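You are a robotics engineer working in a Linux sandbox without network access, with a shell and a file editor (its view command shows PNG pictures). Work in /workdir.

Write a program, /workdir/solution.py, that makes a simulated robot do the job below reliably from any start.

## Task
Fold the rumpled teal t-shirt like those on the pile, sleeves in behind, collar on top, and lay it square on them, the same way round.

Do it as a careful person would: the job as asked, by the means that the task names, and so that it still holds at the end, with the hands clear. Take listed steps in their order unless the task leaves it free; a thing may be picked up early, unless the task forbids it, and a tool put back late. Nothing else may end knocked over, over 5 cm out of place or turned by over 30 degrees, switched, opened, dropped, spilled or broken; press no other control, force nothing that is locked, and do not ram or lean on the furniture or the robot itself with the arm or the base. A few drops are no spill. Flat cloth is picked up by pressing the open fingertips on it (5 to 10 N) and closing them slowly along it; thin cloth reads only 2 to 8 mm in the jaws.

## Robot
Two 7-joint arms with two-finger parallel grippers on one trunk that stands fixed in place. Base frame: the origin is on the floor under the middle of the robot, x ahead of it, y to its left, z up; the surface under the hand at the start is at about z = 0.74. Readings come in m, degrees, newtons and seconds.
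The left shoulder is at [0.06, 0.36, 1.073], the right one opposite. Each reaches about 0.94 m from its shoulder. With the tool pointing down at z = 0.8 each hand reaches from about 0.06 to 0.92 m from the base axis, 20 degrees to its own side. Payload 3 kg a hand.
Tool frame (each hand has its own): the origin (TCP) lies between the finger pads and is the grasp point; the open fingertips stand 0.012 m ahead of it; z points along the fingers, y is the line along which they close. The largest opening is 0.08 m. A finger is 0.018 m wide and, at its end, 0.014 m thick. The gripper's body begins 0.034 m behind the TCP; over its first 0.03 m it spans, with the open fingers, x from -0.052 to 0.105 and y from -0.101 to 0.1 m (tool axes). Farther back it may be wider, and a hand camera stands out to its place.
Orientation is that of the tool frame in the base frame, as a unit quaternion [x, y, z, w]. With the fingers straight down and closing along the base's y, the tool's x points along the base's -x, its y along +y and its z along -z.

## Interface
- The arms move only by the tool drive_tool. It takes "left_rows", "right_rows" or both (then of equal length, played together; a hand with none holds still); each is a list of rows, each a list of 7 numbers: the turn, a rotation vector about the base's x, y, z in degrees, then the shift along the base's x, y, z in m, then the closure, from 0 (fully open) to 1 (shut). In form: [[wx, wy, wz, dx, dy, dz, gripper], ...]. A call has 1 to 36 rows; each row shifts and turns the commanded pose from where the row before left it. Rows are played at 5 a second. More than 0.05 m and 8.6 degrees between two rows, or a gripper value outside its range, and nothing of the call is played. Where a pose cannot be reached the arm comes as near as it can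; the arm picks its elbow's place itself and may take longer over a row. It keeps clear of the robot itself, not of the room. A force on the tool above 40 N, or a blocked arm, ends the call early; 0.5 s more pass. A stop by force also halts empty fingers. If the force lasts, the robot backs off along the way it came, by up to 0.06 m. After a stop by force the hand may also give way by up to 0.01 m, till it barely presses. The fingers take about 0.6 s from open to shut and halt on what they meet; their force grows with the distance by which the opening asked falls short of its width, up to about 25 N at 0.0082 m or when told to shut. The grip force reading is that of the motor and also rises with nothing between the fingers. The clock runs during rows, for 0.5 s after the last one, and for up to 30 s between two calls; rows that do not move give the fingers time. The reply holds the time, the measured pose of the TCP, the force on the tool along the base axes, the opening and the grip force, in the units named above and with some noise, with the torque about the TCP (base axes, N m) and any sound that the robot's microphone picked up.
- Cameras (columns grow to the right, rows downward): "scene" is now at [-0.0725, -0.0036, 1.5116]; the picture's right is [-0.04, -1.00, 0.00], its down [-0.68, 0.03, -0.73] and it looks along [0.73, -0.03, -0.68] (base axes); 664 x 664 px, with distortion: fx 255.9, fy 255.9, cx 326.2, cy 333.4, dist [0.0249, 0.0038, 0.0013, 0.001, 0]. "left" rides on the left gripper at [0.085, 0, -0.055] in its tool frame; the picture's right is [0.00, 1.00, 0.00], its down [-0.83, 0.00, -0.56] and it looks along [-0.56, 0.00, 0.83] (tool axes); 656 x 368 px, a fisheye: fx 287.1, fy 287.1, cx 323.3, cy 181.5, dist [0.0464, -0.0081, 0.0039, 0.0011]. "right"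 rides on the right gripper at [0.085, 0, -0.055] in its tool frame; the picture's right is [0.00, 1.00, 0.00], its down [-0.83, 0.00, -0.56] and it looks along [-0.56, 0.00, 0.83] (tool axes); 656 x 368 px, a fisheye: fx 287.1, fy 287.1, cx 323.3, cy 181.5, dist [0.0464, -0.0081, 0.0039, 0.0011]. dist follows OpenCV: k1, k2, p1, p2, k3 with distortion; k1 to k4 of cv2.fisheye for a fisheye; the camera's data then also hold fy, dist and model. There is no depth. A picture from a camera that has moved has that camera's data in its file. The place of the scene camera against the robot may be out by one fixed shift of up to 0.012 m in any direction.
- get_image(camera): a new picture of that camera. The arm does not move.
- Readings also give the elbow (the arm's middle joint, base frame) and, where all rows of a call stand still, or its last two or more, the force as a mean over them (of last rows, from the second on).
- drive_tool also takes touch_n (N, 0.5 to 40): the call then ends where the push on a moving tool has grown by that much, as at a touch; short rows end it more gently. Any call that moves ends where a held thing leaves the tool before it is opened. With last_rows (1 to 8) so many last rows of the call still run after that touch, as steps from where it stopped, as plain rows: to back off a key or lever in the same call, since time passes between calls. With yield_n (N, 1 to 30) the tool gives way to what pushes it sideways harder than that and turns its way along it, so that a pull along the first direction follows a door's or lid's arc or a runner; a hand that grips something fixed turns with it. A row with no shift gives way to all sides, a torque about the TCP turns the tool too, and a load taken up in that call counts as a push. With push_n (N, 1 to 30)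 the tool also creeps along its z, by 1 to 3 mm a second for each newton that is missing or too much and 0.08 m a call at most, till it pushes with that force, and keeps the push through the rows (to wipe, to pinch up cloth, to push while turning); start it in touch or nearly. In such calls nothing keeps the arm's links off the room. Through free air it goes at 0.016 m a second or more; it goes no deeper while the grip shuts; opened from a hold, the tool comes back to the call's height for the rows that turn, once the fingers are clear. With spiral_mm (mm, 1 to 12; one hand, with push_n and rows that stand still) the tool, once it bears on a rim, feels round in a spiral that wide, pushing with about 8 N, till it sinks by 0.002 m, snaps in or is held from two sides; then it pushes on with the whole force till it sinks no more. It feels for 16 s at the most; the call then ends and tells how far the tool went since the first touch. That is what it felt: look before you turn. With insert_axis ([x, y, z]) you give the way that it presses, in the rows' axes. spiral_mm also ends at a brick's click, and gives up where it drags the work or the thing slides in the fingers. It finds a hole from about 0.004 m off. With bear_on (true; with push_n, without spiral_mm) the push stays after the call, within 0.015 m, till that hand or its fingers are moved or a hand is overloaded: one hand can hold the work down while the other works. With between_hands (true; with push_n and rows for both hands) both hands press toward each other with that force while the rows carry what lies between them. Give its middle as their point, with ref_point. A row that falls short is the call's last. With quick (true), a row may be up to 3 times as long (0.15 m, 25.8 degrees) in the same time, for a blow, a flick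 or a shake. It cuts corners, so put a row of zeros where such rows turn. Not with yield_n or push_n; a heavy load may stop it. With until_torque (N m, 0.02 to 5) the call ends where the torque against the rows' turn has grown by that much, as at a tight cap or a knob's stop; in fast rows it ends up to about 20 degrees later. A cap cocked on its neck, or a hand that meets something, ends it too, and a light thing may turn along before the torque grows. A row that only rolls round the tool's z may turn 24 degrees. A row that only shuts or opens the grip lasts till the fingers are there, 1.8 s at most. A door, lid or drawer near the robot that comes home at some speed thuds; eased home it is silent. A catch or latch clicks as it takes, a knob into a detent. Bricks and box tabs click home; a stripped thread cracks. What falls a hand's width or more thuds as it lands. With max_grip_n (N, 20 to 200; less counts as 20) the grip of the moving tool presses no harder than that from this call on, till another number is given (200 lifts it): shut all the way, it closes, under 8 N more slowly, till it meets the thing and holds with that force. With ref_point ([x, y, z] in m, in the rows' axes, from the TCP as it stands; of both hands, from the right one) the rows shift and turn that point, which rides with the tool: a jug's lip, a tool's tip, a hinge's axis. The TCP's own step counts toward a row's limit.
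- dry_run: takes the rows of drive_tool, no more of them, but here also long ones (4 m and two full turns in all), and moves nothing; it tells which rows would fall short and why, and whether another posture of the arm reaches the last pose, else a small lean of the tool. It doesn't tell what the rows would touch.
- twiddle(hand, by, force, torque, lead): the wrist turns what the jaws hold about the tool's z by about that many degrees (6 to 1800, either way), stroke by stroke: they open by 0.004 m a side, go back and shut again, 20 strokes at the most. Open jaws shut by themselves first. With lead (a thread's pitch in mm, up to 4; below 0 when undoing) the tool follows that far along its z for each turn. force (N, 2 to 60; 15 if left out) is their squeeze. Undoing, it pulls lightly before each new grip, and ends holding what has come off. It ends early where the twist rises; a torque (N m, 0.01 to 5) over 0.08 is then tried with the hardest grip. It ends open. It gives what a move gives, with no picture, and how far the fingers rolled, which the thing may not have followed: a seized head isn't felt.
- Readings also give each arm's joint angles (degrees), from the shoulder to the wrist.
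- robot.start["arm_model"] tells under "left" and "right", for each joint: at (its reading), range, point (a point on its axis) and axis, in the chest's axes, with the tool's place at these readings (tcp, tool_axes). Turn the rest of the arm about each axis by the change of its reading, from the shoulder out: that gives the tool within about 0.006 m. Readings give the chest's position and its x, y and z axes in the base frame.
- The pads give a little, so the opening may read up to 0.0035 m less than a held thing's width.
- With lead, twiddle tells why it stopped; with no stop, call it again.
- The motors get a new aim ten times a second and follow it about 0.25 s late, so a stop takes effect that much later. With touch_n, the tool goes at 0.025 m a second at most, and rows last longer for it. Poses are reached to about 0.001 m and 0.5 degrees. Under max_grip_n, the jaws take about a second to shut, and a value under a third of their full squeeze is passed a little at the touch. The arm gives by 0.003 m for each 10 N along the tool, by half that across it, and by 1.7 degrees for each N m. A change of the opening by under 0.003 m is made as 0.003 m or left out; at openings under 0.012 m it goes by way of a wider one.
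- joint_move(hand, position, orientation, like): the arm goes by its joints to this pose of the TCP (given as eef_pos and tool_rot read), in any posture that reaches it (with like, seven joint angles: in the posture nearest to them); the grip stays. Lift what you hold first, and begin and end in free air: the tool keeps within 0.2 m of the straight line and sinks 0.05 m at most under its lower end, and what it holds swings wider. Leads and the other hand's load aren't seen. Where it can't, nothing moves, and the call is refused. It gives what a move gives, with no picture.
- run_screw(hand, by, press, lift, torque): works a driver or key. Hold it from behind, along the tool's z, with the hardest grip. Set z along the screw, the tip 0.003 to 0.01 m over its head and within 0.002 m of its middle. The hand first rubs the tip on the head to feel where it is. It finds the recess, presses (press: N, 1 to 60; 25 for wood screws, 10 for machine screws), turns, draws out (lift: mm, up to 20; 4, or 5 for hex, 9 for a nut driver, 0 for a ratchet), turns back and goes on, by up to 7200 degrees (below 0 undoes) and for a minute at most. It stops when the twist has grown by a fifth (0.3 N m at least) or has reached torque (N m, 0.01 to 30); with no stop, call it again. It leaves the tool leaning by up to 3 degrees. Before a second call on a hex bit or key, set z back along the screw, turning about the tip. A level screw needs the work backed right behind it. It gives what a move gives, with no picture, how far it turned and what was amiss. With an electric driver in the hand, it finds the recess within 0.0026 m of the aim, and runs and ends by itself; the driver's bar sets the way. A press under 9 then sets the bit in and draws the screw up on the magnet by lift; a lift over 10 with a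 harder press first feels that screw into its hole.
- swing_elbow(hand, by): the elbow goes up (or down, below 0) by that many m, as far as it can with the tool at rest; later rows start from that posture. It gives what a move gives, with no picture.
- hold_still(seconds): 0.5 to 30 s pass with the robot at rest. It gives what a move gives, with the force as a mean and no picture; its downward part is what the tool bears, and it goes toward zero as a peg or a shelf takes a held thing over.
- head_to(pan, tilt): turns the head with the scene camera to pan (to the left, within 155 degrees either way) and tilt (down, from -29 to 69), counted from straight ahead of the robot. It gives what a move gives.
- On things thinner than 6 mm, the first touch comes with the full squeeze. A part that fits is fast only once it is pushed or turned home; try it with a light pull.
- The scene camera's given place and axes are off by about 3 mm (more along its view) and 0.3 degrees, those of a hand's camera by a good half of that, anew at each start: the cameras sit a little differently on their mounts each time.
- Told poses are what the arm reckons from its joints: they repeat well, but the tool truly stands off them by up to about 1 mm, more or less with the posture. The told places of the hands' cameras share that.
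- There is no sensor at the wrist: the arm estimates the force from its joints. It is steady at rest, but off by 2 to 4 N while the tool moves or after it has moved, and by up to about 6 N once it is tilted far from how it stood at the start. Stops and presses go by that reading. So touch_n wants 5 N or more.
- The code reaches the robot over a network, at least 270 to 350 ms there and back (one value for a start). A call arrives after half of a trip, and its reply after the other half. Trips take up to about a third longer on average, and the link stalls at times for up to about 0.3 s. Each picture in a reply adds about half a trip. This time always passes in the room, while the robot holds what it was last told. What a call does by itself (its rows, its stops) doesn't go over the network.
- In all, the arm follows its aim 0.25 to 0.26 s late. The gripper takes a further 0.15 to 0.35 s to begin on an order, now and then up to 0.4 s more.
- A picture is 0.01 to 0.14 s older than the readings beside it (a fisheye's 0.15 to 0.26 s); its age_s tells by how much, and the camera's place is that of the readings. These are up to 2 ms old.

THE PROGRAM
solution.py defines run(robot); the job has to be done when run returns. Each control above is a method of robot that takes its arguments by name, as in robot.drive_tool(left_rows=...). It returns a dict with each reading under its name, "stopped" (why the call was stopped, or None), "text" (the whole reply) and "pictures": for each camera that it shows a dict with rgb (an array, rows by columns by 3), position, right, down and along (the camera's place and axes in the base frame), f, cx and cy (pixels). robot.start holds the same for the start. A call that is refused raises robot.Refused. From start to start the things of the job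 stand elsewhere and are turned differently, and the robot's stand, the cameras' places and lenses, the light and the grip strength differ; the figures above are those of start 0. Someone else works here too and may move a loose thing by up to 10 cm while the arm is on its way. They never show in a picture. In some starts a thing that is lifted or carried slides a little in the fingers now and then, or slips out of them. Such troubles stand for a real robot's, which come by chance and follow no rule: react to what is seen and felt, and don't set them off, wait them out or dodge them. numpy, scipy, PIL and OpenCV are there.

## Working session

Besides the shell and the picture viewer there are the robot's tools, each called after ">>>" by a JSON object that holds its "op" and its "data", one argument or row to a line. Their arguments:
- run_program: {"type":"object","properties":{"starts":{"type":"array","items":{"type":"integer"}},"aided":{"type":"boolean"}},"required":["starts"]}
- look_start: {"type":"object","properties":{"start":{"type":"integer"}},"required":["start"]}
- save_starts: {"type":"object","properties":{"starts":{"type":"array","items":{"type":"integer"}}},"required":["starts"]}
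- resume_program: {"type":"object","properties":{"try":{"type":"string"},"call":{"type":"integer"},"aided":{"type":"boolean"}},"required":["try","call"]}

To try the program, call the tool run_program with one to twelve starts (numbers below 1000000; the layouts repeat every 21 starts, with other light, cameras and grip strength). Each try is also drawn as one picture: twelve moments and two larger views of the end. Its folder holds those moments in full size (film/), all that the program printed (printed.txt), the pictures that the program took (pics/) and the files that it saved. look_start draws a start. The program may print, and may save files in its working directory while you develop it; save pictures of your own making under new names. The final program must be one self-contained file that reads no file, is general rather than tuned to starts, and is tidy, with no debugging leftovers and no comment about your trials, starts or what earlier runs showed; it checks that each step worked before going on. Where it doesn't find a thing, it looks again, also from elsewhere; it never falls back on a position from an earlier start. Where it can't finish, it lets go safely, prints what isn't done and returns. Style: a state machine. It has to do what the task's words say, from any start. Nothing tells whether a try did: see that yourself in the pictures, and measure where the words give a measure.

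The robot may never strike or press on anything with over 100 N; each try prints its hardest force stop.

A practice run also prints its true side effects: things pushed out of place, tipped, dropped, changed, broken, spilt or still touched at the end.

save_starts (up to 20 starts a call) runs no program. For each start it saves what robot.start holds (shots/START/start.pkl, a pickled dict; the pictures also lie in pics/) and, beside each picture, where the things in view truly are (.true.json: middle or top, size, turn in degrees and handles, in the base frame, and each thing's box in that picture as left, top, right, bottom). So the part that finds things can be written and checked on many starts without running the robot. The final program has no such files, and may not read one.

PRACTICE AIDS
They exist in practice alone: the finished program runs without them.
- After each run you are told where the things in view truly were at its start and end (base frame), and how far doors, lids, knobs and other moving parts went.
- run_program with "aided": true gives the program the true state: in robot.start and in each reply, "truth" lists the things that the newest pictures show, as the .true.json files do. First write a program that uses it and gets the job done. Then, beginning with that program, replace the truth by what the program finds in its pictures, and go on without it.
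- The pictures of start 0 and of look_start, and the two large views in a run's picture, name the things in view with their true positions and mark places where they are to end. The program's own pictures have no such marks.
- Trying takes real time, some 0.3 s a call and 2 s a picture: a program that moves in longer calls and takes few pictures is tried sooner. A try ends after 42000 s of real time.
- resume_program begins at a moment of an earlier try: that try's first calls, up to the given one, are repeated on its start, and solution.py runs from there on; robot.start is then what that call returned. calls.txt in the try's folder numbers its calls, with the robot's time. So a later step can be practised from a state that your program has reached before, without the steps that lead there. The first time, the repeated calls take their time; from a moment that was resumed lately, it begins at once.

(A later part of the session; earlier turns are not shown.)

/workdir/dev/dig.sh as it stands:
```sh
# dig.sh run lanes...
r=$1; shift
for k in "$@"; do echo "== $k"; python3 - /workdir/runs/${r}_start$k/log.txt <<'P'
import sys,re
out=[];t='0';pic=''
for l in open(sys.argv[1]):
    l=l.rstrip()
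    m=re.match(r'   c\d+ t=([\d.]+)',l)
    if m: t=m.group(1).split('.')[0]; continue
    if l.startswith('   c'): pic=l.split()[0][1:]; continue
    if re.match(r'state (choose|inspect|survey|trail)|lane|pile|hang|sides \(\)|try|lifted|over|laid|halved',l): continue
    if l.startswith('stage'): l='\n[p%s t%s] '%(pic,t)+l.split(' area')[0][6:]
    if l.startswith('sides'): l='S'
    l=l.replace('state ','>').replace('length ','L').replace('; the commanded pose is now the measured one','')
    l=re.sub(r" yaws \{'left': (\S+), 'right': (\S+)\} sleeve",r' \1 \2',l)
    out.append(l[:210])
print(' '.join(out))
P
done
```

>>> {"op": "run_program", "data": {
  "starts": [0,1,2,3,4,5,6,7,8,9,10,11],
  "aided": true
}}

```text
start 0: the program ran to its end; ended at 302 s after 122 calls; force stops 0; side effects: school pile was pushed out of place; picture: runs/018_start0/film.png
truly, at the start (base frame, m): teal school t-shirt middle [0.711, 0.084, 0.766], its own corners (two of the hem, then the upper outer ends) [[0.727, 0.074, 0.741], [0.704, 0.137, 0.741], [0.689, 0.176, 0.745], [0.763, 0.0, 0.741]], the middle of its top edge [0.731, 0.197, 0.741], 24% lying open; suede brush middle [0.583, -0.375, 0.76], turned 0.0 degrees; folded school t-shirt middle [0.801, 0.487, 0.771], turned -89.0 degrees; folded school t-shirt middle [0.799, 0.49, 0.75], turned -91.0 degrees; dubbin pot middle [0.533, -0.47, 0.762], turned -80.0 degrees
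truly, at the end (base frame, m): teal school t-shirt middle [0.698, 0.148, 0.795], its own corners (two of the hem, then the upper outer ends) [[0.767, 0.205, 0.797], [0.785, 0.089, 0.784], [0.742, 0.172, 0.787], [0.766, 0.169, 0.794]], the middle of its top edge [0.818, 0.151, 0.783], 31% lying open; suede brush middle [0.583, -0.375, 0.76], turned 0.0 degrees; dubbin pot middle [0.533, -0.47, 0.762], turned -80.0 degrees; bootlace box middle [0.633, -0.47, 0.755], turned -5.0 degrees; label feeder middle [0.794, -0.44, 0.777], turned -90.0 degrees; folded school t-shirt middle [0.712, 0.154, 0.771], turned -85.0 degrees; small brown carton left bottom flap middle [0.541, -0.645, 0.748], turned to 0.0 degrees (shut 90.0, open 0.0); small brown carton left wall middle [0.623, -0.645, 0.748], turned to 2.0 degrees (shut 90.0, open 0.0); folded school t-shirt middle [0.714, 0.161, 0.75], turned -87.0 degrees; small brown carton front bottom flap middle [0.537, -0.68, 0.742], turned to 0.0 degrees (shut 90.0, open 0.0); small brown carton middle [0.623, -0.68, 0.742], turned -90.0 degrees
truly, parts that move: small brown carton left bottom flap turns from 90 (shut) to 0 (open) degrees: 0 at the start, 0 to 0 on the way, 0 at the end; small brown carton left wall turns from 90 (shut) to 0 (open) degrees: 2 at the start, 2 to 2 on the way, 2 at the end; small brown carton front bottom flap turns from 90 (shut) to 0 (open) degrees: 0 at the start, 0 to 0 on the way, 0 at the end; small brown carton left top flap turns from 90 (shut) to 0 (open) degrees: 0 at the start, 0 to 0 on the way, 0 at the end; small brown carton front top flap turns from 90 (shut) to 0 (open) degrees: 0 at the start, 0 to 0 on the way, 0 at the end; small brown carton back bottom flap turns from 90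 (shut) to 0 (open) degrees: 0 at the start, 0 to 0 on the way, 0 at the end; small brown carton back wall turns from 90 (shut) to 0 (open) degrees: 178 at the start, 178 to 178 on the way, 178 at the end
Not done: the shirt and its pile were not found.

start 1: the program ran to its end; ended at 327 s after 128 calls; force stops 0; side effects: none; picture: runs/018_start1/film.png
truly, at the start (base frame, m): teal school t-shirt middle [0.69, 0.098, 0.766], its own corners (two of the hem, then the upper outer ends) [[0.703, 0.085, 0.741], [0.696, 0.151, 0.741], [0.691, 0.193, 0.745], [0.72, 0.004, 0.741]], the middle of its top edge [0.737, 0.203, 0.741], 24% lying open; suede brush middle [0.533, -0.325, 0.76], turned 0.0 degrees; dubbin pot middle [0.483, -0.42, 0.762], turned -80.0 degrees; bootlace box middle [0.583, -0.42, 0.755], turned -5.0 degrees; label feeder middle [0.744, -0.39, 0.777], turned -90.0 degrees
truly, at the end (base frame, m): teal school t-shirt middle [0.714, 0.535, 0.795], its own corners (two of the hem, then the upper outer ends) [[0.808, 0.599, 0.788], [0.787, 0.503, 0.791], [0.747, 0.581, 0.806], [0.785, 0.545, 0.789]], the middle of its top edge [0.827, 0.523, 0.783], 29% lying open; suede brush middle [0.533, -0.325, 0.76], turned 0.0 degrees; dubbin pot middle [0.483, -0.42, 0.762], turned -80.0 degrees; bootlace box middle [0.583, -0.42, 0.755], turned -5.0 degrees; label feeder middle [0.744, -0.39, 0.777], turned -90.0 degrees; small brown carton left bottom flap middle [0.49, -0.595, 0.748], turned to 0.0 degrees (shut 90.0, open 0.0); small brown carton left wall middle [0.573, -0.595, 0.748], turned to 2.0 degrees (shut 90.0, open 0.0); small brown carton front bottom flap middle [0.486, -0.63, 0.742], turned to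 0.0 degrees (shut 90.0, open 0.0); small brown carton left top flap middle [0.655, -0.595, 0.748], turned to 0.0 degrees (shut 90.0, open 0.0); small brown carton middle [0.573, -0.63, 0.742], turned -90.0 degrees; small brown carton front top flap middle [0.659, -0.63, 0.742], turned to 0.0 degrees (shut 90.0, open 0.0)
truly, parts that move: small brown carton left bottom flap turns from 90 (shut) to 0 (open) degrees: 0 at the start, 0 to 0 on the way, 0 at the end; small brown carton left wall turns from 90 (shut) to 0 (open) degrees: 2 at the start, 2 to 2 on the way, 2 at the end; small brown carton front bottom flap turns from 90 (shut) to 0 (open) degrees: 0 at the start, 0 to 0 on the way, 0 at the end; small brown carton left top flap turns from 90 (shut) to 0 (open) degrees: 0 at the start, 0 to 0 on the way, 0 at the end; small brown carton front top flap turns from 90 (shut) to 0 (open) degrees: 0 at the start, 0 to 0 on the way, 0 at the end; small brown carton back bottom flap turns from 90 (shut) to 0 (open) degrees: 0 at the start, 0 to 0 on the way, 0 at the end; small brown carton back wall turns from 90 (shut) to 0 (open) degrees: 178 at the start, 178 to 178 on the way, 178 at the end; small brown carton back top flap turns from 90 (shut) to 0 (open) degrees: 0 at the start, 0 to 0 on the way, 0 at the end

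start 2: the program ran to its end; ended at 341 s after 141 calls; force stops 0; side effects: school pile was pushed out of place; picture: runs/018_start2/film.png
truly, at the start (base frame, m): teal school t-shirt middle [0.709, -0.014, 0.766], its own corners (two of the hem, then the upper outer ends) [[0.724, -0.025, 0.741], [0.707, 0.04, 0.741], [0.695, 0.08, 0.745], [0.753, -0.102, 0.741]], the middle of its top edge [0.739, 0.097, 0.741], 24% lying open; suede brush middle [0.533, -0.425, 0.76], turned 0.0 degrees; folded school t-shirt middle [0.751, 0.437, 0.771], turned -89.0 degrees; label feeder middle [0.744, -0.49, 0.777], turned -90.0 degrees; folded school t-shirt middle [0.749, 0.44, 0.75], turned -91.0 degrees; bootlace box middle [0.583, -0.52, 0.755], turned -5.0 degrees
truly, at the end (base frame, m): teal school t-shirt middle [0.659, -0.135, 0.752], its own corners (two of the hem, then the upper outer ends) [[0.721, -0.02, 0.742], [0.694, -0.24, 0.756], [0.748, -0.153, 0.747], [0.749, -0.12, 0.741]], the middle of its top edge [0.787, -0.125, 0.742], 37% lying open; folded school t-shirt middle [0.684, 0.15, 0.771], turned -87.0 degrees; folded school t-shirt middle [0.687, 0.156, 0.75], turned -89.0 degrees; suede brush middle [0.533, -0.425, 0.76], turned 0.0 degrees
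truly, parts that move: small brown carton left bottom flap turns from 90 (shut) to 0 (open) degrees: 0 at the start, 0 to 0 on the way, 0 at the end; small brown carton left wall turns from 90 (shut) to 0 (open) degrees: 2 at the start, 2 to 2 on the way, 2 at the end; small brown carton front bottom flap turns from 90 (shut) to 0 (open) degrees: 0 at the start, 0 to 0 on the way, 0 at the end; small brown carton left top flap turns from 90 (shut) to 0 (open) degrees: 0 at the start, 0 to 0 on the way, 0 at the end; small brown carton front top flap turns from 90 (shut) to 0 (open) degrees: 0 at the start, 0 to 0 on the way, 0 at the end; small brown carton back bottom flap turns from 90 (shut) to 0 (open) degrees: 0 at the start, 0 to 0 on the way, 0 at the end
Not done: the shirt could not be folded in time.

start 3: the program ran to its end; ended at 298 s after 116 calls; force stops 0; side effects: none; picture: runs/018_start3/film.png
truly, at the start (base frame, m): teal school t-shirt middle [0.695, 0.164, 0.766], its own corners (two of the hem, then the upper outer ends) [[0.714, 0.165, 0.741], [0.66, 0.204, 0.741], [0.625, 0.228, 0.745], [0.785, 0.124, 0.741]], the middle of its top edge [0.648, 0.269, 0.741], 24% lying open; suede brush middle [0.533, -0.325, 0.76], turned 0.0 degrees; dubbin pot middle [0.483, -0.42, 0.762], turned -80.0 degrees; folded school t-shirt middle [0.751, 0.537, 0.771], turned -89.0 degrees; bootlace box middle [0.583, -0.42, 0.755], turned -5.0 degrees; folded school t-shirt middle [0.749, 0.54, 0.75], turned -91.0 degrees; label feeder middle [0.744, -0.39, 0.777], turned -90.0 degrees
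truly, at the end (base frame, m): teal school t-shirt middle [0.714, 0.523, 0.79], its own corners (two of the hem, then the upper outer ends) [[0.743, 0.615, 0.788], [0.79, 0.447, 0.755], [0.845, 0.487, 0.78], [0.767, 0.514, 0.789]], the middle of its top edge [0.831, 0.567, 0.783], 36% lying open; suede brush middle [0.533, -0.325, 0.76], turned 0.0 degrees; dubbin pot middle [0.483, -0.42, 0.762], turned -80.0 degrees; bootlace box middle [0.583, -0.42, 0.755], turned -5.0 degrees; label feeder middle [0.744, -0.39, 0.777], turned -90.0 degrees; small brown carton left bottom flap middle [0.49, -0.595, 0.748], turned to 0.0 degrees (shut 90.0, open 0.0); small brown carton left wall middle [0.573, -0.595, 0.748], turned to 2.0 degrees (shut 90.0, open 0.0); small brown carton front bottom flap middle [0.486, -0.63, 0.742], turned to 0.0 degrees (shut 90.0, open 0.0); small brown carton left top flap middle [0.655, -0.595, 0.748], turned to 0.0 degrees (shut 90.0, open 0.0); small brown carton middle [0.573, -0.63, 0.742], turned -90.0 degrees; small brown carton front top flap middle [0.659, -0.63, 0.742], turned to 0.0 degrees (shut 90.0, open 0.0)
truly, parts that move: small brown carton left bottom flap turns from 90 (shut) to 0 (open) degrees: 0 at the start, 0 to 0 on the way, 0 at the end; small brown carton left wall turns from 90 (shut) to 0 (open) degrees: 2 at the start, 2 to 2 on the way, 2 at the end; small brown carton front bottom flap turns from 90 (shut) to 0 (open) degrees: 0 at the start, 0 to 0 on the way, 0 at the end; small brown carton left top flap turns from 90 (shut) to 0 (open) degrees: 0 at the start, 0 to 0 on the way, 0 at the end; small brown carton front top flap turns from 90 (shut) to 0 (open) degrees: 0 at the start, 0 to 0 on the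 way, 0 at the end; small brown carton back bottom flap turns from 90 (shut) to 0 (open) degrees: 0 at the start, 0 to 0 on the way, 0 at the end; small brown carton back wall turns from 90 (shut) to 0 (open) degrees: 178 at the start, 178 to 178 on the way, 178 at the end; small brown carton back top flap turns from 90 (shut) to 0 (open) degrees: 0 at the start, 0 to 0 on the way, 0 at the end

start 4: the program ran to its end; ended at 323 s after 127 calls; force stops 0; side effects: none; picture: runs/018_start4/film.png
truly, at the start (base frame, m): teal school t-shirt middle [0.669, 0.072, 0.766], its own corners (two of the hem, then the upper outer ends) [[0.683, 0.059, 0.741], [0.675, 0.125, 0.741], [0.669, 0.167, 0.745], [0.701, -0.021, 0.741]], the middle of its top edge [0.714, 0.178, 0.741], 24% lying open; suede brush middle [0.533, -0.325, 0.76], turned 0.0 degrees; label feeder middle [0.744, -0.39, 0.777], turned -90.0 degrees; bootlace box middle [0.583, -0.42, 0.755], turned -5.0 degrees; dubbin pot middle [0.483, -0.42, 0.762], turned -80.0 degrees
truly, at the end (base frame, m): teal school t-shirt middle [0.718, 0.533, 0.795], its own corners (two of the hem, then the upper outer ends) [[0.758, 0.512, 0.789], [0.782, 0.499, 0.798], [0.748, 0.566, 0.807], [0.775, 0.522, 0.8]], the middle of its top edge [0.838, 0.544, 0.783], 29% lying open; suede brush middle [0.533, -0.325, 0.76], turned 0.0 degrees; dubbin pot middle [0.483, -0.42, 0.762], turned -80.0 degrees; bootlace box middle [0.583, -0.42, 0.755], turned -5.0 degrees; label feeder middle [0.744, -0.39, 0.777], turned -90.0 degrees; small brown carton left bottom flap middle [0.49, -0.595, 0.748], turned to 0.0 degrees (shut 90.0, open 0.0); small brown carton left wall middle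 [0.573, -0.595, 0.748], turned to 2.0 degrees (shut 90.0, open 0.0); small brown carton front bottom flap middle [0.486, -0.63, 0.742], turned to 0.0 degrees (shut 90.0, open 0.0); small brown carton left top flap middle [0.655, -0.595, 0.748], turned to 0.0 degrees (shut 90.0, open 0.0); small brown carton middle [0.573, -0.63, 0.742], turned -90.0 degrees; small brown carton front top flap middle [0.659, -0.63, 0.742], turned to 0.0 degrees (shut 90.0, open 0.0)
truly, parts that move: small brown carton left bottom flap turns from 90 (shut) to 0 (open) degrees: 0 at the start, 0 to 0 on the way, 0 at the end; small brown carton left wall turns from 90 (shut) to 0 (open) degrees: 2 at the start, 2 to 2 on the way, 2 at the end; small brown carton front bottom flap turns from 90 (shut) to 0 (open) degrees: 0 at the start, 0 to 0 on the way, 0 at the end; small brown carton left top flap turns from 90 (shut) to 0 (open) degrees: 0 at the start, 0 to 0 on the way, 0 at the end; small brown carton front top flap turns from 90 (shut) to 0 (open) degrees: 0 at the start, 0 to 0 on the way, 0 at the end; small brown carton back bottom flap turns from 90 (shut) to 0 (open) degrees: 0 at the start, 0 to 0 on the way, 0 at the end; small brown carton back wall turns from 90 (shut) to 0 (open) degrees: 178 at the start, 178 to 178 on the way, 178 at the end; small brown carton back top flap turns from 90 (shut) to 0 (open) degrees: 0 at the start, 0 to 0 on the way, 0 at the end

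start 5: the program ran to its end; ended at 300 s after 120 calls; force stops 0; side effects: none; picture: runs/018_start5/film.png
truly, at the start (base frame, m): teal school t-shirt middle [0.658, 0.116, 0.766], its own corners (two of the hem, then the upper outer ends) [[0.676, 0.11, 0.741], [0.64, 0.166, 0.741], [0.616, 0.201, 0.745], [0.727, 0.045, 0.741]], the middle of its top edge [0.653, 0.231, 0.741], 24% lying open; folded school t-shirt middle [0.751, 0.487, 0.771], turned -89.0 degrees; suede brush middle [0.533, -0.375, 0.76], turned 0.0 degrees; folded school t-shirt middle [0.749, 0.49, 0.75], turned -91.0 degrees; dubbin pot middle [0.483, -0.47, 0.762], turned -80.0 degrees; bootlace box middle [0.583, -0.47, 0.755], turned -5.0 degrees; label feeder middle [0.744, -0.44, 0.777], turned -90.0 degrees
truly, at the end (base frame, m): teal school t-shirt middle [0.735, 0.48, 0.791], its own corners (two of the hem, then the upper outer ends) [[0.776, 0.598, 0.786], [0.831, 0.408, 0.751], [0.851, 0.425, 0.769], [0.785, 0.495, 0.796]], the middle of its top edge [0.837, 0.516, 0.783], 34% lying open; suede brush middle [0.533, -0.375, 0.76], turned 0.0 degrees; dubbin pot middle [0.483, -0.47, 0.762], turned -80.0 degrees; bootlace box middle [0.583, -0.47, 0.755], turned -5.0 degrees; label feeder middle [0.744, -0.44, 0.777], turned -90.0 degrees; small brown carton left bottom flap middle [0.49, -0.645, 0.748], turned to 0.0 degrees (shut 90.0, open 0.0); small brown carton left wall middle [0.573, -0.645, 0.748], turned to 2.0 degrees (shut 90.0, open 0.0); small brown carton left top flap middle [0.655, -0.645, 0.748], turned to 0.0 degrees (shut 90.0, open 0.0); small brown carton front bottom flap middle [0.486, -0.68, 0.742], turned to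 0.0 degrees (shut 90.0, open 0.0); small brown carton middle [0.573, -0.68, 0.742], turned -90.0 degrees
truly, parts that move: small brown carton left bottom flap turns from 90 (shut) to 0 (open) degrees: 0 at the start, 0 to 0 on the way, 0 at the end; small brown carton left wall turns from 90 (shut) to 0 (open) degrees: 2 at the start, 2 to 2 on the way, 2 at the end; small brown carton left top flap turns from 90 (shut) to 0 (open) degrees: 0 at the start, 0 to 0 on the way, 0 at the end; small brown carton front bottom flap turns from 90 (shut) to 0 (open) degrees: 0 at the start, 0 to 0 on the way, 0 at the end; small brown carton front top flap turns from 90 (shut) to 0 (open) degrees: 0 at the start, 0 to 0 on the way, 0 at the end; small brown carton back bottom flap turns from 90 (shut) to 0 (open) degrees: 0 at the start, 0 to 0 on the way, 0 at the end; small brown carton back wall turns from 90 (shut) to 0 (open) degrees: 178 at the start, 178 to 178 on the way, 178 at the end

start 6: the program ran to its end; ended at 194 s after 82 calls; force stops 0; side effects: none; picture: runs/018_start6/film.png
truly, at the start (base frame, m): teal school t-shirt middle [0.727, 0.164, 0.766], its own corners (two of the hem, then the upper outer ends) [[0.744, 0.157, 0.741], [0.714, 0.216, 0.741], [0.695, 0.254, 0.745], [0.788, 0.087, 0.741]], the middle of its top edge [0.734, 0.279, 0.741], 24% lying open; suede brush middle [0.583, -0.325, 0.76], turned 0.0 degrees; label feeder middle [0.794, -0.39, 0.777], turned -90.0 degrees; bootlace box middle [0.633, -0.42, 0.755], turned -5.0 degrees; folded school t-shirt middle [0.801, 0.537, 0.771], turned -89.0 degrees; dubbin pot middle [0.533, -0.42, 0.762], turned -80.0 degrees
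truly, at the end (base frame, m): teal school t-shirt middle [0.782, 0.078, 0.746], its own corners (two of the hem, then the upper outer ends) [[0.841, -0.134, 0.756], [0.678, -0.14, 0.76], [0.571, 0.172, 0.748], [0.758, 0.186, 0.75]], the middle of its top edge [0.791, 0.234, 0.742], 71% lying open; suede brush middle [0.583, -0.325, 0.76], turned 0.0 degrees; dubbin pot middle [0.533, -0.42, 0.762], turned -80.0 degrees; bootlace box middle [0.633, -0.42, 0.755], turned -5.0 degrees; label feeder middle [0.794, -0.39, 0.777], turned -90.0 degrees; small brown carton left bottom flap middle [0.541, -0.595, 0.748], turned to 0.0 degrees (shut 90.0, open 0.0); small brown carton left wall middle [0.623, -0.595, 0.748], turned to 2.0 degrees (shut 90.0, open 0.0); small brown carton front bottom flap middle [0.537, -0.63, 0.742], turned to 0.0 degrees (shut 90.0, open 0.0); small brown carton left top flap middle [0.705, -0.595, 0.748], turned to 0.0 degrees (shut 90.0, open 0.0); small brown carton middle [0.623, -0.63, 0.742], turned -90.0 degrees; small brown carton front top flap middle [0.709, -0.63, 0.742], turned to 0.0 degrees (shut 90.0, open 0.0)
truly, parts that move: small brown carton left bottom flap turns from 90 (shut) to 0 (open) degrees: 0 at the start, 0 to 0 on the way, 0 at the end; small brown carton left wall turns from 90 (shut) to 0 (open) degrees: 2 at the start, 2 to 2 on the way, 2 at the end; small brown carton front bottom flap turns from 90 (shut) to 0 (open) degrees: 0 at the start, 0 to 0 on the way, 0 at the end; small brown carton left top flap turns from 90 (shut) to 0 (open) degrees: 0 at the start, 0 to 0 on the way, 0 at the end; small brown carton front top flap turns from 90 (shut) to 0 (open) degrees: 0 at the start, 0 to 0 on the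 way, 0 at the end

start 7: the program ran to its end; ended at 333 s after 146 calls; force stops 0; side effects: school pile was pushed out of place; picture: runs/018_start7/film.png
truly, at the start (base frame, m): teal school t-shirt middle [0.712, -0.005, 0.766], its own corners (two of the hem, then the upper outer ends) [[0.73, -0.011, 0.741], [0.693, 0.045, 0.741], [0.669, 0.08, 0.745], [0.782, -0.075, 0.741]], the middle of its top edge [0.705, 0.11, 0.741], 24% lying open; suede brush middle [0.583, -0.425, 0.76], turned 0.0 degrees; folded school t-shirt middle [0.801, 0.437, 0.771], turned -89.0 degrees; dubbin pot middle [0.533, -0.52, 0.762], turned -80.0 degrees; bootlace box middle [0.633, -0.52, 0.755], turned -5.0 degrees; folded school t-shirt middle [0.799, 0.44, 0.75], turned -91.0 degrees; label feeder middle [0.794, -0.49, 0.777], turned -90.0 degrees
truly, at the end (base frame, m): teal school t-shirt middle [0.694, -0.141, 0.755], its own corners (two of the hem, then the upper outer ends) [[0.749, -0.051, 0.742], [0.72, -0.17, 0.741], [0.753, -0.086, 0.759], [0.738, -0.171, 0.748]], the middle of its top edge [0.831, -0.13, 0.742], 31% lying open; suede brush middle [0.583, -0.425, 0.76], turned 0.0 degrees; dubbin pot middle [0.533, -0.52, 0.762], turned -80.0 degrees; bootlace box middle [0.633, -0.52, 0.755], turned -5.0 degrees; folded school t-shirt middle [0.713, 0.148, 0.771], turned -85.0 degrees; label feeder middle [0.794, -0.49, 0.777], turned -90.0 degrees; folded school t-shirt middle [0.715, 0.156, 0.75], turned -87.0 degrees; small brown carton left bottom flap middle [0.54, -0.695, 0.748], turned to 0.0 degrees (shut 90.0, open 0.0); small brown carton left wall middle [0.623, -0.695, 0.748], turned to 2.0 degrees (shut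 90.0, open 0.0)
truly, parts that move: small brown carton left bottom flap turns from 90 (shut) to 0 (open) degrees: 0 at the start, 0 to 0 on the way, 0 at the end; small brown carton left wall turns from 90 (shut) to 0 (open) degrees: 2 at the start, 2 to 2 on the way, 2 at the end; small brown carton front bottom flap turns from 90 (shut) to 0 (open) degrees: 0 at the start, 0 to 0 on the way, 0 at the end; small brown carton left top flap turns from 90 (shut) to 0 (open) degrees: 0 at the start, 0 to 0 on the way, 0 at the end; small brown carton front top flap turns from 90 (shut) to 0 (open) degrees: 0 at the start, 0 to 0 on the way, 0 at the end; small brown carton back bottom flap turns from 90 (shut) to 0 (open) degrees: 0 at the start, 0 to 0 on the way, 0 at the end
Not done: the shirt could not be folded in time.

start 8: the program ran to its end; ended at 243 s after 99 calls; force stops 0; side effects: none; picture: runs/018_start8/film.png
truly, at the start (base frame, m): teal school t-shirt middle [0.687, -0.037, 0.766], its own corners (two of the hem, then the upper outer ends) [[0.703, -0.047, 0.741], [0.679, 0.016, 0.741], [0.663, 0.055, 0.745], [0.74, -0.12, 0.741]], the middle of its top edge [0.704, 0.076, 0.741], 24% lying open; suede brush middle [0.533, -0.425, 0.76], turned 0.0 degrees; folded school t-shirt middle [0.751, 0.437, 0.771], turned -89.0 degrees; folded school t-shirt middle [0.749, 0.44, 0.75], turned -91.0 degrees; bootlace box middle [0.583, -0.52, 0.755], turned -5.0 degrees; dubbin pot middle [0.483, -0.52, 0.762], turned -80.0 degrees; label feeder middle [0.744, -0.49, 0.777], turned -90.0 degrees
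truly, at the end (base frame, m): teal school t-shirt middle [0.661, -0.143, 0.753], its own corners (two of the hem, then the upper outer ends) [[0.718, 0.001, 0.741], [0.692, -0.258, 0.742], [0.743, -0.189, 0.744], [0.744, -0.093, 0.745]], the middle of its top edge [0.762, -0.149, 0.742], 38% lying open; folded school t-shirt middle [0.751, 0.437, 0.771], turned -89.0 degrees; folded school t-shirt middle [0.749, 0.44, 0.75], turned -91.0 degrees; suede brush middle [0.533, -0.425, 0.76], turned 0.0 degrees
truly, parts that move: small brown carton left bottom flap turns from 90 (shut) to 0 (open) degrees: 0 at the start, 0 to 0 on the way, 0 at the end; small brown carton left wall turns from 90 (shut) to 0 (open) degrees: 2 at the start, 2 to 2 on the way, 2 at the end; small brown carton front bottom flap turns from 90 (shut) to 0 (open) degrees: 0 at the start, 0 to 0 on the way, 0 at the end; small brown carton left top flap turns from 90 (shut) to 0 (open) degrees: 0 at the start, 0 to 0 on the way, 0 at the end; small brown carton front top flap turns from 90 (shut) to 0 (open) degrees: 0 at the start, 0 to 0 on the way, 0 at the end; small brown carton back bottom flap turns from 90 (shut) to 0 (open) degrees: 0 at the start, 0 to 0 on the way, 0 at the end

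start 9: the program ran to its end; ended at 225 s after 87 calls; force stops 0; side effects: none; picture: runs/018_start9/film.png
truly, at the start (base frame, m): teal school t-shirt middle [0.655, 0.017, 0.766], its own corners (two of the hem, then the upper outer ends) [[0.673, 0.013, 0.741], [0.631, 0.065, 0.741], [0.604, 0.097, 0.745], [0.731, -0.046, 0.741]], the middle of its top edge [0.637, 0.131, 0.741], 24% lying open; folded school t-shirt middle [0.751, 0.437, 0.771], turned -89.0 degrees; suede brush middle [0.533, -0.425, 0.76], turned 0.0 degrees; folded school t-shirt middle [0.749, 0.44, 0.75], turned -91.0 degrees; dubbin pot middle [0.483, -0.52, 0.762], turned -80.0 degrees; bootlace box middle [0.583, -0.52, 0.755], turned -5.0 degrees
truly, at the end (base frame, m): teal school t-shirt middle [0.781, 0.0, 0.745], its own corners (two of the hem, then the upper outer ends) [[0.853, 0.273, 0.752], [0.675, 0.052, 0.757], [0.812, -0.226, 0.749], [0.588, 0.096, 0.746]], the middle of its top edge [0.695, -0.137, 0.742], 59% lying open; suede brush middle [0.533, -0.425, 0.76], turned 0.0 degrees; dubbin pot middle [0.483, -0.52, 0.762], turned -80.0 degrees; bootlace box middle [0.583, -0.52, 0.755], turned -5.0 degrees; label feeder middle [0.744, -0.49, 0.777], turned -90.0 degrees; small brown carton left bottom flap middle [0.49, -0.695, 0.748], turned to 0.0 degrees (shut 90.0, open 0.0); small brown carton left wall middle [0.573, -0.695, 0.748], turned to 2.0 degrees (shut 90.0, open 0.0)
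truly, parts that move: small brown carton left bottom flap turns from 90 (shut) to 0 (open) degrees: 0 at the start, 0 to 0 on the way, 0 at the end; small brown carton left wall turns from 90 (shut) to 0 (open) degrees: 2 at the start, 2 to 2 on the way, 2 at the end

start 10: the program ran to its end; ended at 335 s after 148 calls; force stops 0; side effects: school pile was pushed out of place; picture: runs/018_start10/film.png
truly, at the start (base frame, m): teal school t-shirt middle [0.711, -0.034, 0.766], its own corners (two of the hem, then the upper outer ends) [[0.726, -0.045, 0.741], [0.711, 0.02, 0.741], [0.7, 0.061, 0.745], [0.753, -0.123, 0.741]], the middle of its top edge [0.744, 0.076, 0.741], 24% lying open; suede brush middle [0.583, -0.425, 0.76], turned 0.0 degrees; label feeder middle [0.794, -0.49, 0.777], turned -90.0 degrees; bootlace box middle [0.633, -0.52, 0.755], turned -5.0 degrees; dubbin pot middle [0.533, -0.52, 0.762], turned -80.0 degrees
truly, at the end (base frame, m): teal school t-shirt middle [0.666, -0.143, 0.757], its own corners (two of the hem, then the upper outer ends) [[0.725, -0.093, 0.755], [0.731, -0.248, 0.755], [0.69, -0.094, 0.765], [0.7, -0.173, 0.763]], the middle of its top edge [0.783, -0.134, 0.742], 27% lying open; suede brush middle [0.583, -0.425, 0.76], turned 0.0 degrees; dubbin pot middle [0.533, -0.52, 0.762], turned -80.0 degrees; bootlace box middle [0.633, -0.52, 0.755], turned -5.0 degrees; folded school t-shirt middle [0.719, 0.148, 0.771], turned -82.0 degrees; label feeder middle [0.794, -0.49, 0.777], turned -90.0 degrees; folded school t-shirt middle [0.72, 0.159, 0.75], turned -84.0 degrees; small brown carton left bottom flap middle [0.54, -0.695, 0.748], turned to 0.0 degrees (shut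 90.0, open 0.0); small brown carton left wall middle [0.623, -0.695, 0.748], turned to 2.0 degrees (shut 90.0, open 0.0)
truly, parts that move: small brown carton left bottom flap turns from 90 (shut) to 0 (open) degrees: 0 at the start, 0 to 0 on the way, 0 at the end; small brown carton left wall turns from 90 (shut) to 0 (open) degrees: 2 at the start, 2 to 2 on the way, 2 at the end; small brown carton front bottom flap turns from 90 (shut) to 0 (open) degrees: 0 at the start, 0 to 0 on the way, 0 at the end; small brown carton left top flap turns from 90 (shut) to 0 (open) degrees: 0 at the start, 0 to 0 on the way, 0 at the end; small brown carton front top flap turns from 90 (shut) to 0 (open) degrees: 0 at the start, 0 to 0 on the way, 0 at the end; small brown carton back bottom flap turns from 90 (shut) to 0 (open) degrees: 0 at the start, 0 to 0 on the way, 0 at the end
Not done: the shirt could not be folded in time.

start 11: the program ran to its end; ended at 340 s after 142 calls; force stops 0; side effects: school pile was pushed out of place; picture: runs/018_start11/film.png
truly, at the start (base frame, m): teal school t-shirt middle [0.703, 0.033, 0.766], its own corners (two of the hem, then the upper outer ends) [[0.718, 0.022, 0.741], [0.703, 0.087, 0.741], [0.693, 0.128, 0.745], [0.744, -0.057, 0.741]], the middle of its top edge [0.737, 0.143, 0.741], 24% lying open; suede brush middle [0.583, -0.425, 0.76], turned 0.0 degrees; label feeder middle [0.794, -0.49, 0.777], turned -90.0 degrees; bootlace box middle [0.633, -0.52, 0.755], turned -5.0 degrees; dubbin pot middle [0.533, -0.52, 0.762], turned -80.0 degrees
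truly, at the end (base frame, m): teal school t-shirt middle [0.707, -0.136, 0.753], its own corners (two of the hem, then the upper outer ends) [[0.742, -0.039, 0.745], [0.773, -0.249, 0.743], [0.753, -0.111, 0.75], [0.784, -0.067, 0.746]], the middle of its top edge [0.813, -0.141, 0.742], 33% lying open; folded school t-shirt middle [0.716, 0.149, 0.771], turned -84.0 degrees; folded school t-shirt middle [0.718, 0.158, 0.75], turned -86.0 degrees; suede brush middle [0.583, -0.425, 0.76], turned 0.0 degrees
truly, parts that move: small brown carton left bottom flap turns from 90 (shut) to 0 (open) degrees: 0 at the start, 0 to 0 on the way, 0 at the end; small brown carton left wall turns from 90 (shut) to 0 (open) degrees: 2 at the start, 2 to 2 on the way, 2 at the end; small brown carton front bottom flap turns from 90 (shut) to 0 (open) degrees: 0 at the start, 0 to 0 on the way, 0 at the end; small brown carton left top flap turns from 90 (shut) to 0 (open) degrees: 0 at the start, 0 to 0 on the way, 0 at the end; small brown carton front top flap turns from 90 (shut) to 0 (open) degrees: 0 at the start, 0 to 0 on the way, 0 at the end; small brown carton back bottom flap turns from 90 (shut) to 0 (open) degrees: 0 at the start, 0 to 0 on the way, 0 at the end
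Not done: the shirt could not be folded in time.
```

```bash
cd /workdir/dev; sh dig.sh 018 0 1 2 3 4 5 | cut -c1-330
```

```text
== 0
mat [0.57,-0.276] 
[p7 t12] loose >take_tip L0.3745 L0.4618 >spread span 0.4618 0.5228 
[p31 t79] spread S >take_side >fold_far_side face up True -90 90 left 
[p44 t112] loose S >take_side >fold_far_side face up False -90 90 left 
[p57 t144] one side S one side misfit 0.004508 crease [0.102,0.101] wavy 0.00364 hem [0.153,0.436] cuff [0.244,0.114] origin [0.786,0.286] -86.75 >fold_near_side left held [0.328,0.115] flap 0.1303 right held [0.241,0.421] flap 0.05116 
[p65 t166] strip strip centre [0.662,0.077] 89.09 widths [0.174,0.183] L0.4261 wavy 0.003584 skew -2.73 notch 0.0213 >fold_in_half half [0.659,-0.122,0.755,-0.911,0.0,-0.0,0.035] [0.665,0.262,0.785,-0.911,-0.445,-27.996,0.0] 
[p72 t183] packet packet foot [0.662,0.068] 89.76 widths [0.182,0.181] L0.2204 wavy 0.0125 skew -0.673 fill 0.9052 notch 0.01575 >turn_over carry [0.735,0.082,0.755,-180.239,-10.0,0.042,0.04] [0.59,0.083,0.755,-0.239,30.0,-0.125,0.04] [0.831,-0.065,0.97,-88.099,26.165,-21.522,0.0] [0.836,-0.211,0.97,91.901,21.335,20.387,0.0] 
[p84 t217] turned packet foot [0.589,-0.148] -1.183 widths [0.192,0.208] L0.2392 wavy 0.01954 skew -4.797 fill 0.9133 notch 0.01286 >fetch_pile 
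[p95 t245] turned packet foot [0.589,-0.147] -1.737 widths [0.192,0.209] L0.2398 wavy 0.01653 skew -4.893 fill 0.9099 notch 0.01381 >lay_on_pile carry [0.605,-0.069,0.755,-91.737,-0.597,-19.688,0.04] [0.601,-0.225,0.755,88.263,0.615,20.294,0.04] [0.843,0.241,1.035,-85.255,23.647,-18.936,0.0] [0.856,0.086,1.035,94.745,43.024,33.6
== 1
mat [0.522,-0.222] 
[p6 t10] loose >take_tip L0.4126 L0.4632 >spread span 0.4632 0.5258 
[p30 t76] spread S >take_side >fold_far_side face up False -90 90 right 
[p43 t109] loose S >take_side >fold_far_side face up True -90 90 right 
[p56 t143] loose S >take_side >fold_far_side face up False -90 90 right 
[p69 t175] one side S one side misfit 0.004227 crease [0.081,0.103] wavy 0.005476 hem [0.142,0.436] cuff [0.248,0.11] origin [0.781,-0.195] 92.5 >fold_near_side right held [0.314,0.091] flap 0.1167 left held [0.234,0.406] flap 0.04503 
[p77 t196] strip strip centre [0.626,0.016] -90.42 widths [0.18,0.179] L0.4276 wavy 0.005018 skew 0.2071 notch 0.01226 >fold_in_half half [0.628,0.217,0.755,-0.416,0.0,-0.0,0.035] [0.625,-0.17,0.785,-0.416,14.796,14.323,0.0] 
[p84 t212] packet packet foot [0.633,0.022] -93.9 widths [0.185,0.176] L0.2081 wavy 0.003084 skew -3.074 fill 0.937 notch 0.01016 >turn_over carry [0.557,0.003,0.755,-3.9,29.907,-2.039,0.06] [0.706,-0.007,0.755,176.1,-10.0,0.682,0.06] [0.781,-0.011,0.958,-88.373,22.567,-19.651,0.0] [0.785,-0.16,0.958,91.627,21.431,20.333,0.0] 
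[p96 t242] turned packet foot [0.532,-0.086] -3.181 widths [0.184,0.207] L0.2281 wavy 0.005563 skew 1.951 fill 0.9002 notch 0.01287 >fetch_pile 
[p108 t274] turned packet foot [0.531,-0.086] -2.917 widths [0.183,0.208] L0.2291 wavy 0.006578 skew 1.507 fill 0.8957 notch 0.01307 >lay_on_pile carry [0.558,-0.014,0.755,-92.917,-0.992,-19.466,0.06] [0.551,-0.161,0.755,87.083,1.044,20.482,0.06] [0.823,0.292,1.021,-86.839,23.1,-19.307,0.0] [0.831,0.146,1.021,93.161,51.004,40.36
== 2
mat [0.522,-0.324] 
[p7 t12] loose >take_tip L0.4205 >spread span 0.4205 0.4905 
[p24 t59] spread S >take_side >fold_far_side face up False -90 90 right 
[p37 t92] loose S >take_side >fold_far_side face up True -90 90 right 
[p50 t123] loose S >take_side >fold_far_side face up False -90 90 right 
[p63 t155] one side S one side misfit 0.006335 crease [0.104,0.095] wavy 0.01431 hem [0.143,0.44] cuff [0.24,0.103] origin [0.764,-0.246] 88.5 >fold_near_side right held [0.324,0.113] flap 0.1255 left held [0.226,0.43] flap 0.03521 
[p71 t175] strip strip centre [0.628,-0.005] -88.79 widths [0.182,0.182] L0.4173 wavy 0.009001 skew 10.81 notch 0.01507 >fold_in_half half [0.623,0.19,0.755,1.211,0.0,0.0,0.035] [0.631,-0.17,0.785,1.211,15.532,13.026,0.0] 
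[p78 t192] packet packet foot [0.638,0.002] -91.99 widths [0.187,0.187] L0.2194 wavy 0.009435 skew 0.5533 fill 0.9146 notch 0.01765 >turn_over carry [0.562,-0.004,0.755,-1.985,29.976,-1.039,0.03] [0.713,-0.009,0.755,178.015,-10.0,0.347,0.03] [0.807,-0.065,0.969,-88.04,15.643,-24.015,0.0] [0.812,-0.217,0.969,91.96,7.323,19.92,0.0
[p90 t222] turned packet foot [0.536,-0.164] 12.66 widths [0.195,0.253] L0.258 wavy 0.01266 skew 7.277 fill 0.9066 notch 0.0155 >fetch_pile 
[p101 t251] turned packet foot [0.535,-0.165] 12.62 widths [0.195,0.253] L0.2582 wavy 0.01324 skew 7.437 fill 0.9056 notch 0.01634 >lay_on_pile carry [0.527,-0.086,0.755,-77.383,4.846,-21.649,0.03] [0.562,-0.24,0.755,102.617,-3.891,17.385,0.03] [0.853,0.242,1.052,-86.096,9.389,-20.088,0.0] [0.864,0.084,1.052,93.904,46.933,42.058
[p111 t273] turned packet foot [0.536,-0.162] 11.74 widths [0.194,0.255] L0.2588 wavy 0.01243 skew 6.241 fill 0.9077 notch 0.01442 >lay_on_pile carry [0.528,-0.083,0.755,-78.26,4.483,-21.574,0.03] [0.56,-0.238,0.755,101.74,-3.655,17.589,0.03] [0.853,0.242,1.053,-86.096,9.389,-20.088,0.0] [0.864,0.084,1.053,93.904,48.683,43.027,0
[p121 t295] turned packet foot [0.538,-0.16] 10.29 widths [0.197,0.255] L0.2599 wavy 0.01302 skew 5.178 fill 0.9047 notch 0.01538 >lay_on_pile carry [0.532,-0.079,0.755,-79.708,3.892,-21.436,0.03] [0.561,-0.238,0.755,100.292,-3.254,17.92,0.03] [0.854,0.244,1.054,-86.096,9.389,-20.088,0.0] [0.865,0.083,1.054,93.904,48.722,42.955,
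[p131 t318] turned packet foot [0.54,-0.16] 9.89 widths [0.197,0.255] L0.259 wavy 0.0164 skew 4.57 fill 0.9025 notch 0.01647 >lay_on_pile carry [0.535,-0.079,0.755,-80.11,3.73,-21.395,0.03] [0.562,-0.238,0.755,99.89,-3.14,18.011,0.03] [0.853,0.244,1.053,-86.096,9.389,-20.088,0.0] [0.864,0.083,1.053,93.904,46.968,41.996,0.0] inte
== 3
mat [0.524,-0.222] 
[p6 t10] loose >take_tip L0.3907 L0.4525 >spread span 0.4525 0.5046 
[p31 t78] spread S >take_side >fold_far_side face up True -90 90 left 
[p44 t112] loose S >take_side >fold_far_side face up False -90 90 left 
[p57 t144] one side S one side misfit 0.005005 crease [0.099,0.092] wavy 0.007155 hem [0.147,0.438] cuff [0.242,0.109] origin [0.764,0.284] -87.5 >fold_near_side left held [0.322,0.117] flap 0.1242 right held [0.226,0.427] flap 0.0364 
[p65 t164] strip strip centre [0.624,0.075] 89.75 widths [0.173,0.172] L0.4271 wavy 0.007526 skew -3.454 notch 0.01781 >fold_in_half half [0.623,-0.125,0.755,-0.247,0.0,-0.0,0.035] [0.625,0.258,0.785,-0.247,-0.121,-28.0,0.0] 
[p72 t181] packet packet foot [0.622,0.078] 88.69 widths [0.183,0.174] L0.2217 wavy 0.002541 skew 1.797 fill 0.9003 notch 0.01908 >turn_over carry [0.696,0.091,0.755,-181.313,-10.0,0.229,0.04] [0.549,0.094,0.755,-1.313,29.989,-0.688,0.04] [0.816,-0.01,0.972,-88.199,12.228,-21.811,0.0] [0.821,-0.157,0.972,91.801,7.377,19.927,0.0]
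[p85 t216] turned packet foot [0.533,-0.091] -2.335 widths [0.19,0.213] L0.2495 wavy 0.01079 skew -6.917 fill 0.9109 notch 0.01729 >fetch_pile 
[p96 t245] turned packet foot [0.533,-0.091] -2.37 widths [0.19,0.213] L0.2476 wavy 0.0106 skew -6.467 fill 0.9175 notch 0.01539 >lay_on_pile carry [0.551,-0.014,0.755,-92.37,-0.81,-19.57,0.04] [0.544,-0.168,0.755,87.63,0.844,20.396,0.04] [0.848,0.295,1.043,-87.268,8.967,-20.072,0.0] [0.856,0.14,1.043,92.732,49.386,46.501,0.0] >
== 4
mat [0.524,-0.224] 
[p6 t10] loose >take_tip L0.4138 L0.4442 >spread span 0.4442 0.5142 
[p30 t79] spread S >take_side >fold_far_side face up False -90 90 right 
[p43 t112] loose S >take_side >fold_far_side face up True -90 90 right 
[p56 t144] loose S >take_side >fold_far_side face up False -90 90 right 
[p69 t176] one side S one side misfit 0.005457 crease [0.089,0.101] wavy 0.008586 hem [0.147,0.432] cuff [0.242,0.109] origin [0.781,-0.203] 92.5 >fold_near_side right held [0.315,0.1] flap 0.1175 left held [0.235,0.41] flap 0.04517 
[p77 t196] strip strip centre [0.628,0.025] -90.18 widths [0.169,0.178] L0.4203 wavy 0.006742 skew -3.328 notch 0.01409 >fold_in_half half [0.629,0.222,0.755,-0.181,0.0,-0.0,0.035] [0.628,-0.151,0.785,-0.181,11.982,17.297,0.0] 
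[p84 t212] packet packet foot [0.634,0.029] -90.81 widths [0.194,0.179] L0.2105 wavy 0.004273 skew 1.75 fill 0.931 notch 0.01448 >turn_over carry [0.555,0.006,0.755,-0.807,29.996,-0.423,0.06] [0.713,0.004,0.755,179.193,-8.253,1.114,0.06] [0.785,-0.009,0.961,-88.55,8.51,-20.044,0.0] [0.789,-0.167,0.961,91.45,7.498,19.943,0.0] 
[p96 t243] turned packet foot [0.508,-0.089] 2.872 widths [0.186,0.195] L0.237 wavy 0.002191 skew 1.332 fill 0.9197 notch 0.01359 >fetch_pile 
[p108 t273] turned packet foot [0.508,-0.088] 2.735 widths [0.185,0.196] L0.237 wavy 0.002557 skew 0.9575 fill 0.9179 notch 0.01351 >lay_on_pile carry [0.529,-0.013,0.755,-87.265,0.977,-20.454,0.06] [0.536,-0.162,0.755,92.735,-0.932,19.501,0.06] [0.828,0.288,1.029,-86.735,9.158,-20.081,0.0] [0.837,0.139,1.029,93.265,48.944,46.88
== 5
mat [0.52,-0.274] 
[p7 t11] loose >take_tip L0.3775 L0.4525 >spread span 0.4525 0.5225 
[p31 t76] spread S >take_side >fold_far_side face up True -90 90 left 
[p44 t109] loose S >take_side >fold_far_side face up False -90 90 left 
[p57 t142] one side S one side misfit 0.00387 crease [0.104,0.097] wavy 0.005278 hem [0.15,0.435] cuff [0.247,0.11] origin [0.755,0.28] -87 >fold_near_side left held [0.331,0.117] flap 0.1332 right held [0.234,0.424] flap 0.04394 
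[p65 t162] strip strip centre [0.622,0.077] 89.43 widths [0.175,0.181] L0.4308 wavy 0.003247 skew -1.913 notch 0.01534 >fold_in_half half [0.62,-0.125,0.755,-0.574,0.0,-0.0,0.035] [0.624,0.265,0.785,-0.574,-0.281,-27.999,0.0] 
[p73 t180] packet packet foot [0.629,0.073] 92.44 widths [0.188,0.181] L0.2293 wavy 0.002377 skew 4.227 fill 0.8998 notch 0.02287 >turn_over carry [0.705,0.085,0.755,-177.564,-10.0,-0.425,0.03] [0.553,0.079,0.755,2.436,29.964,1.275,0.03] [0.785,-0.061,0.979,-88.279,22.6,-19.63,0.0] [0.789,-0.212,0.979,91.721,21.398,20.352,0.0] 
[p86 t213] turned packet foot [0.544,-0.139] -7.822 widths [0.182,0.245] L0.2408 wavy 0.01419 skew -11.42 fill 0.9061 notch 0.0185 >fetch_pile 
[p98 t243] turned packet foot [0.544,-0.139] -7.842 widths [0.181,0.245] L0.2411 wavy 0.0137 skew -11.44 fill 0.9066 notch 0.0168 >lay_on_pile carry [0.563,-0.068,0.755,-97.842,-2.543,-18.461,0.03] [0.543,-0.212,0.755,82.158,2.915,21.165,0.03] [0.816,0.238,1.036,-86.227,23.312,-19.166,0.0] [0.825,0.093,1.036,93.773,31.004,26.863
```

```bash
cd /workdir/dev; python3 top.py 018 4 330 0:57 0:65 0:72 0:84 1:69 1:77 1:84 1:96 3:57 3:65 3:72 3:85 4:69 4:77 4:84 4:96
```

```text
16
```

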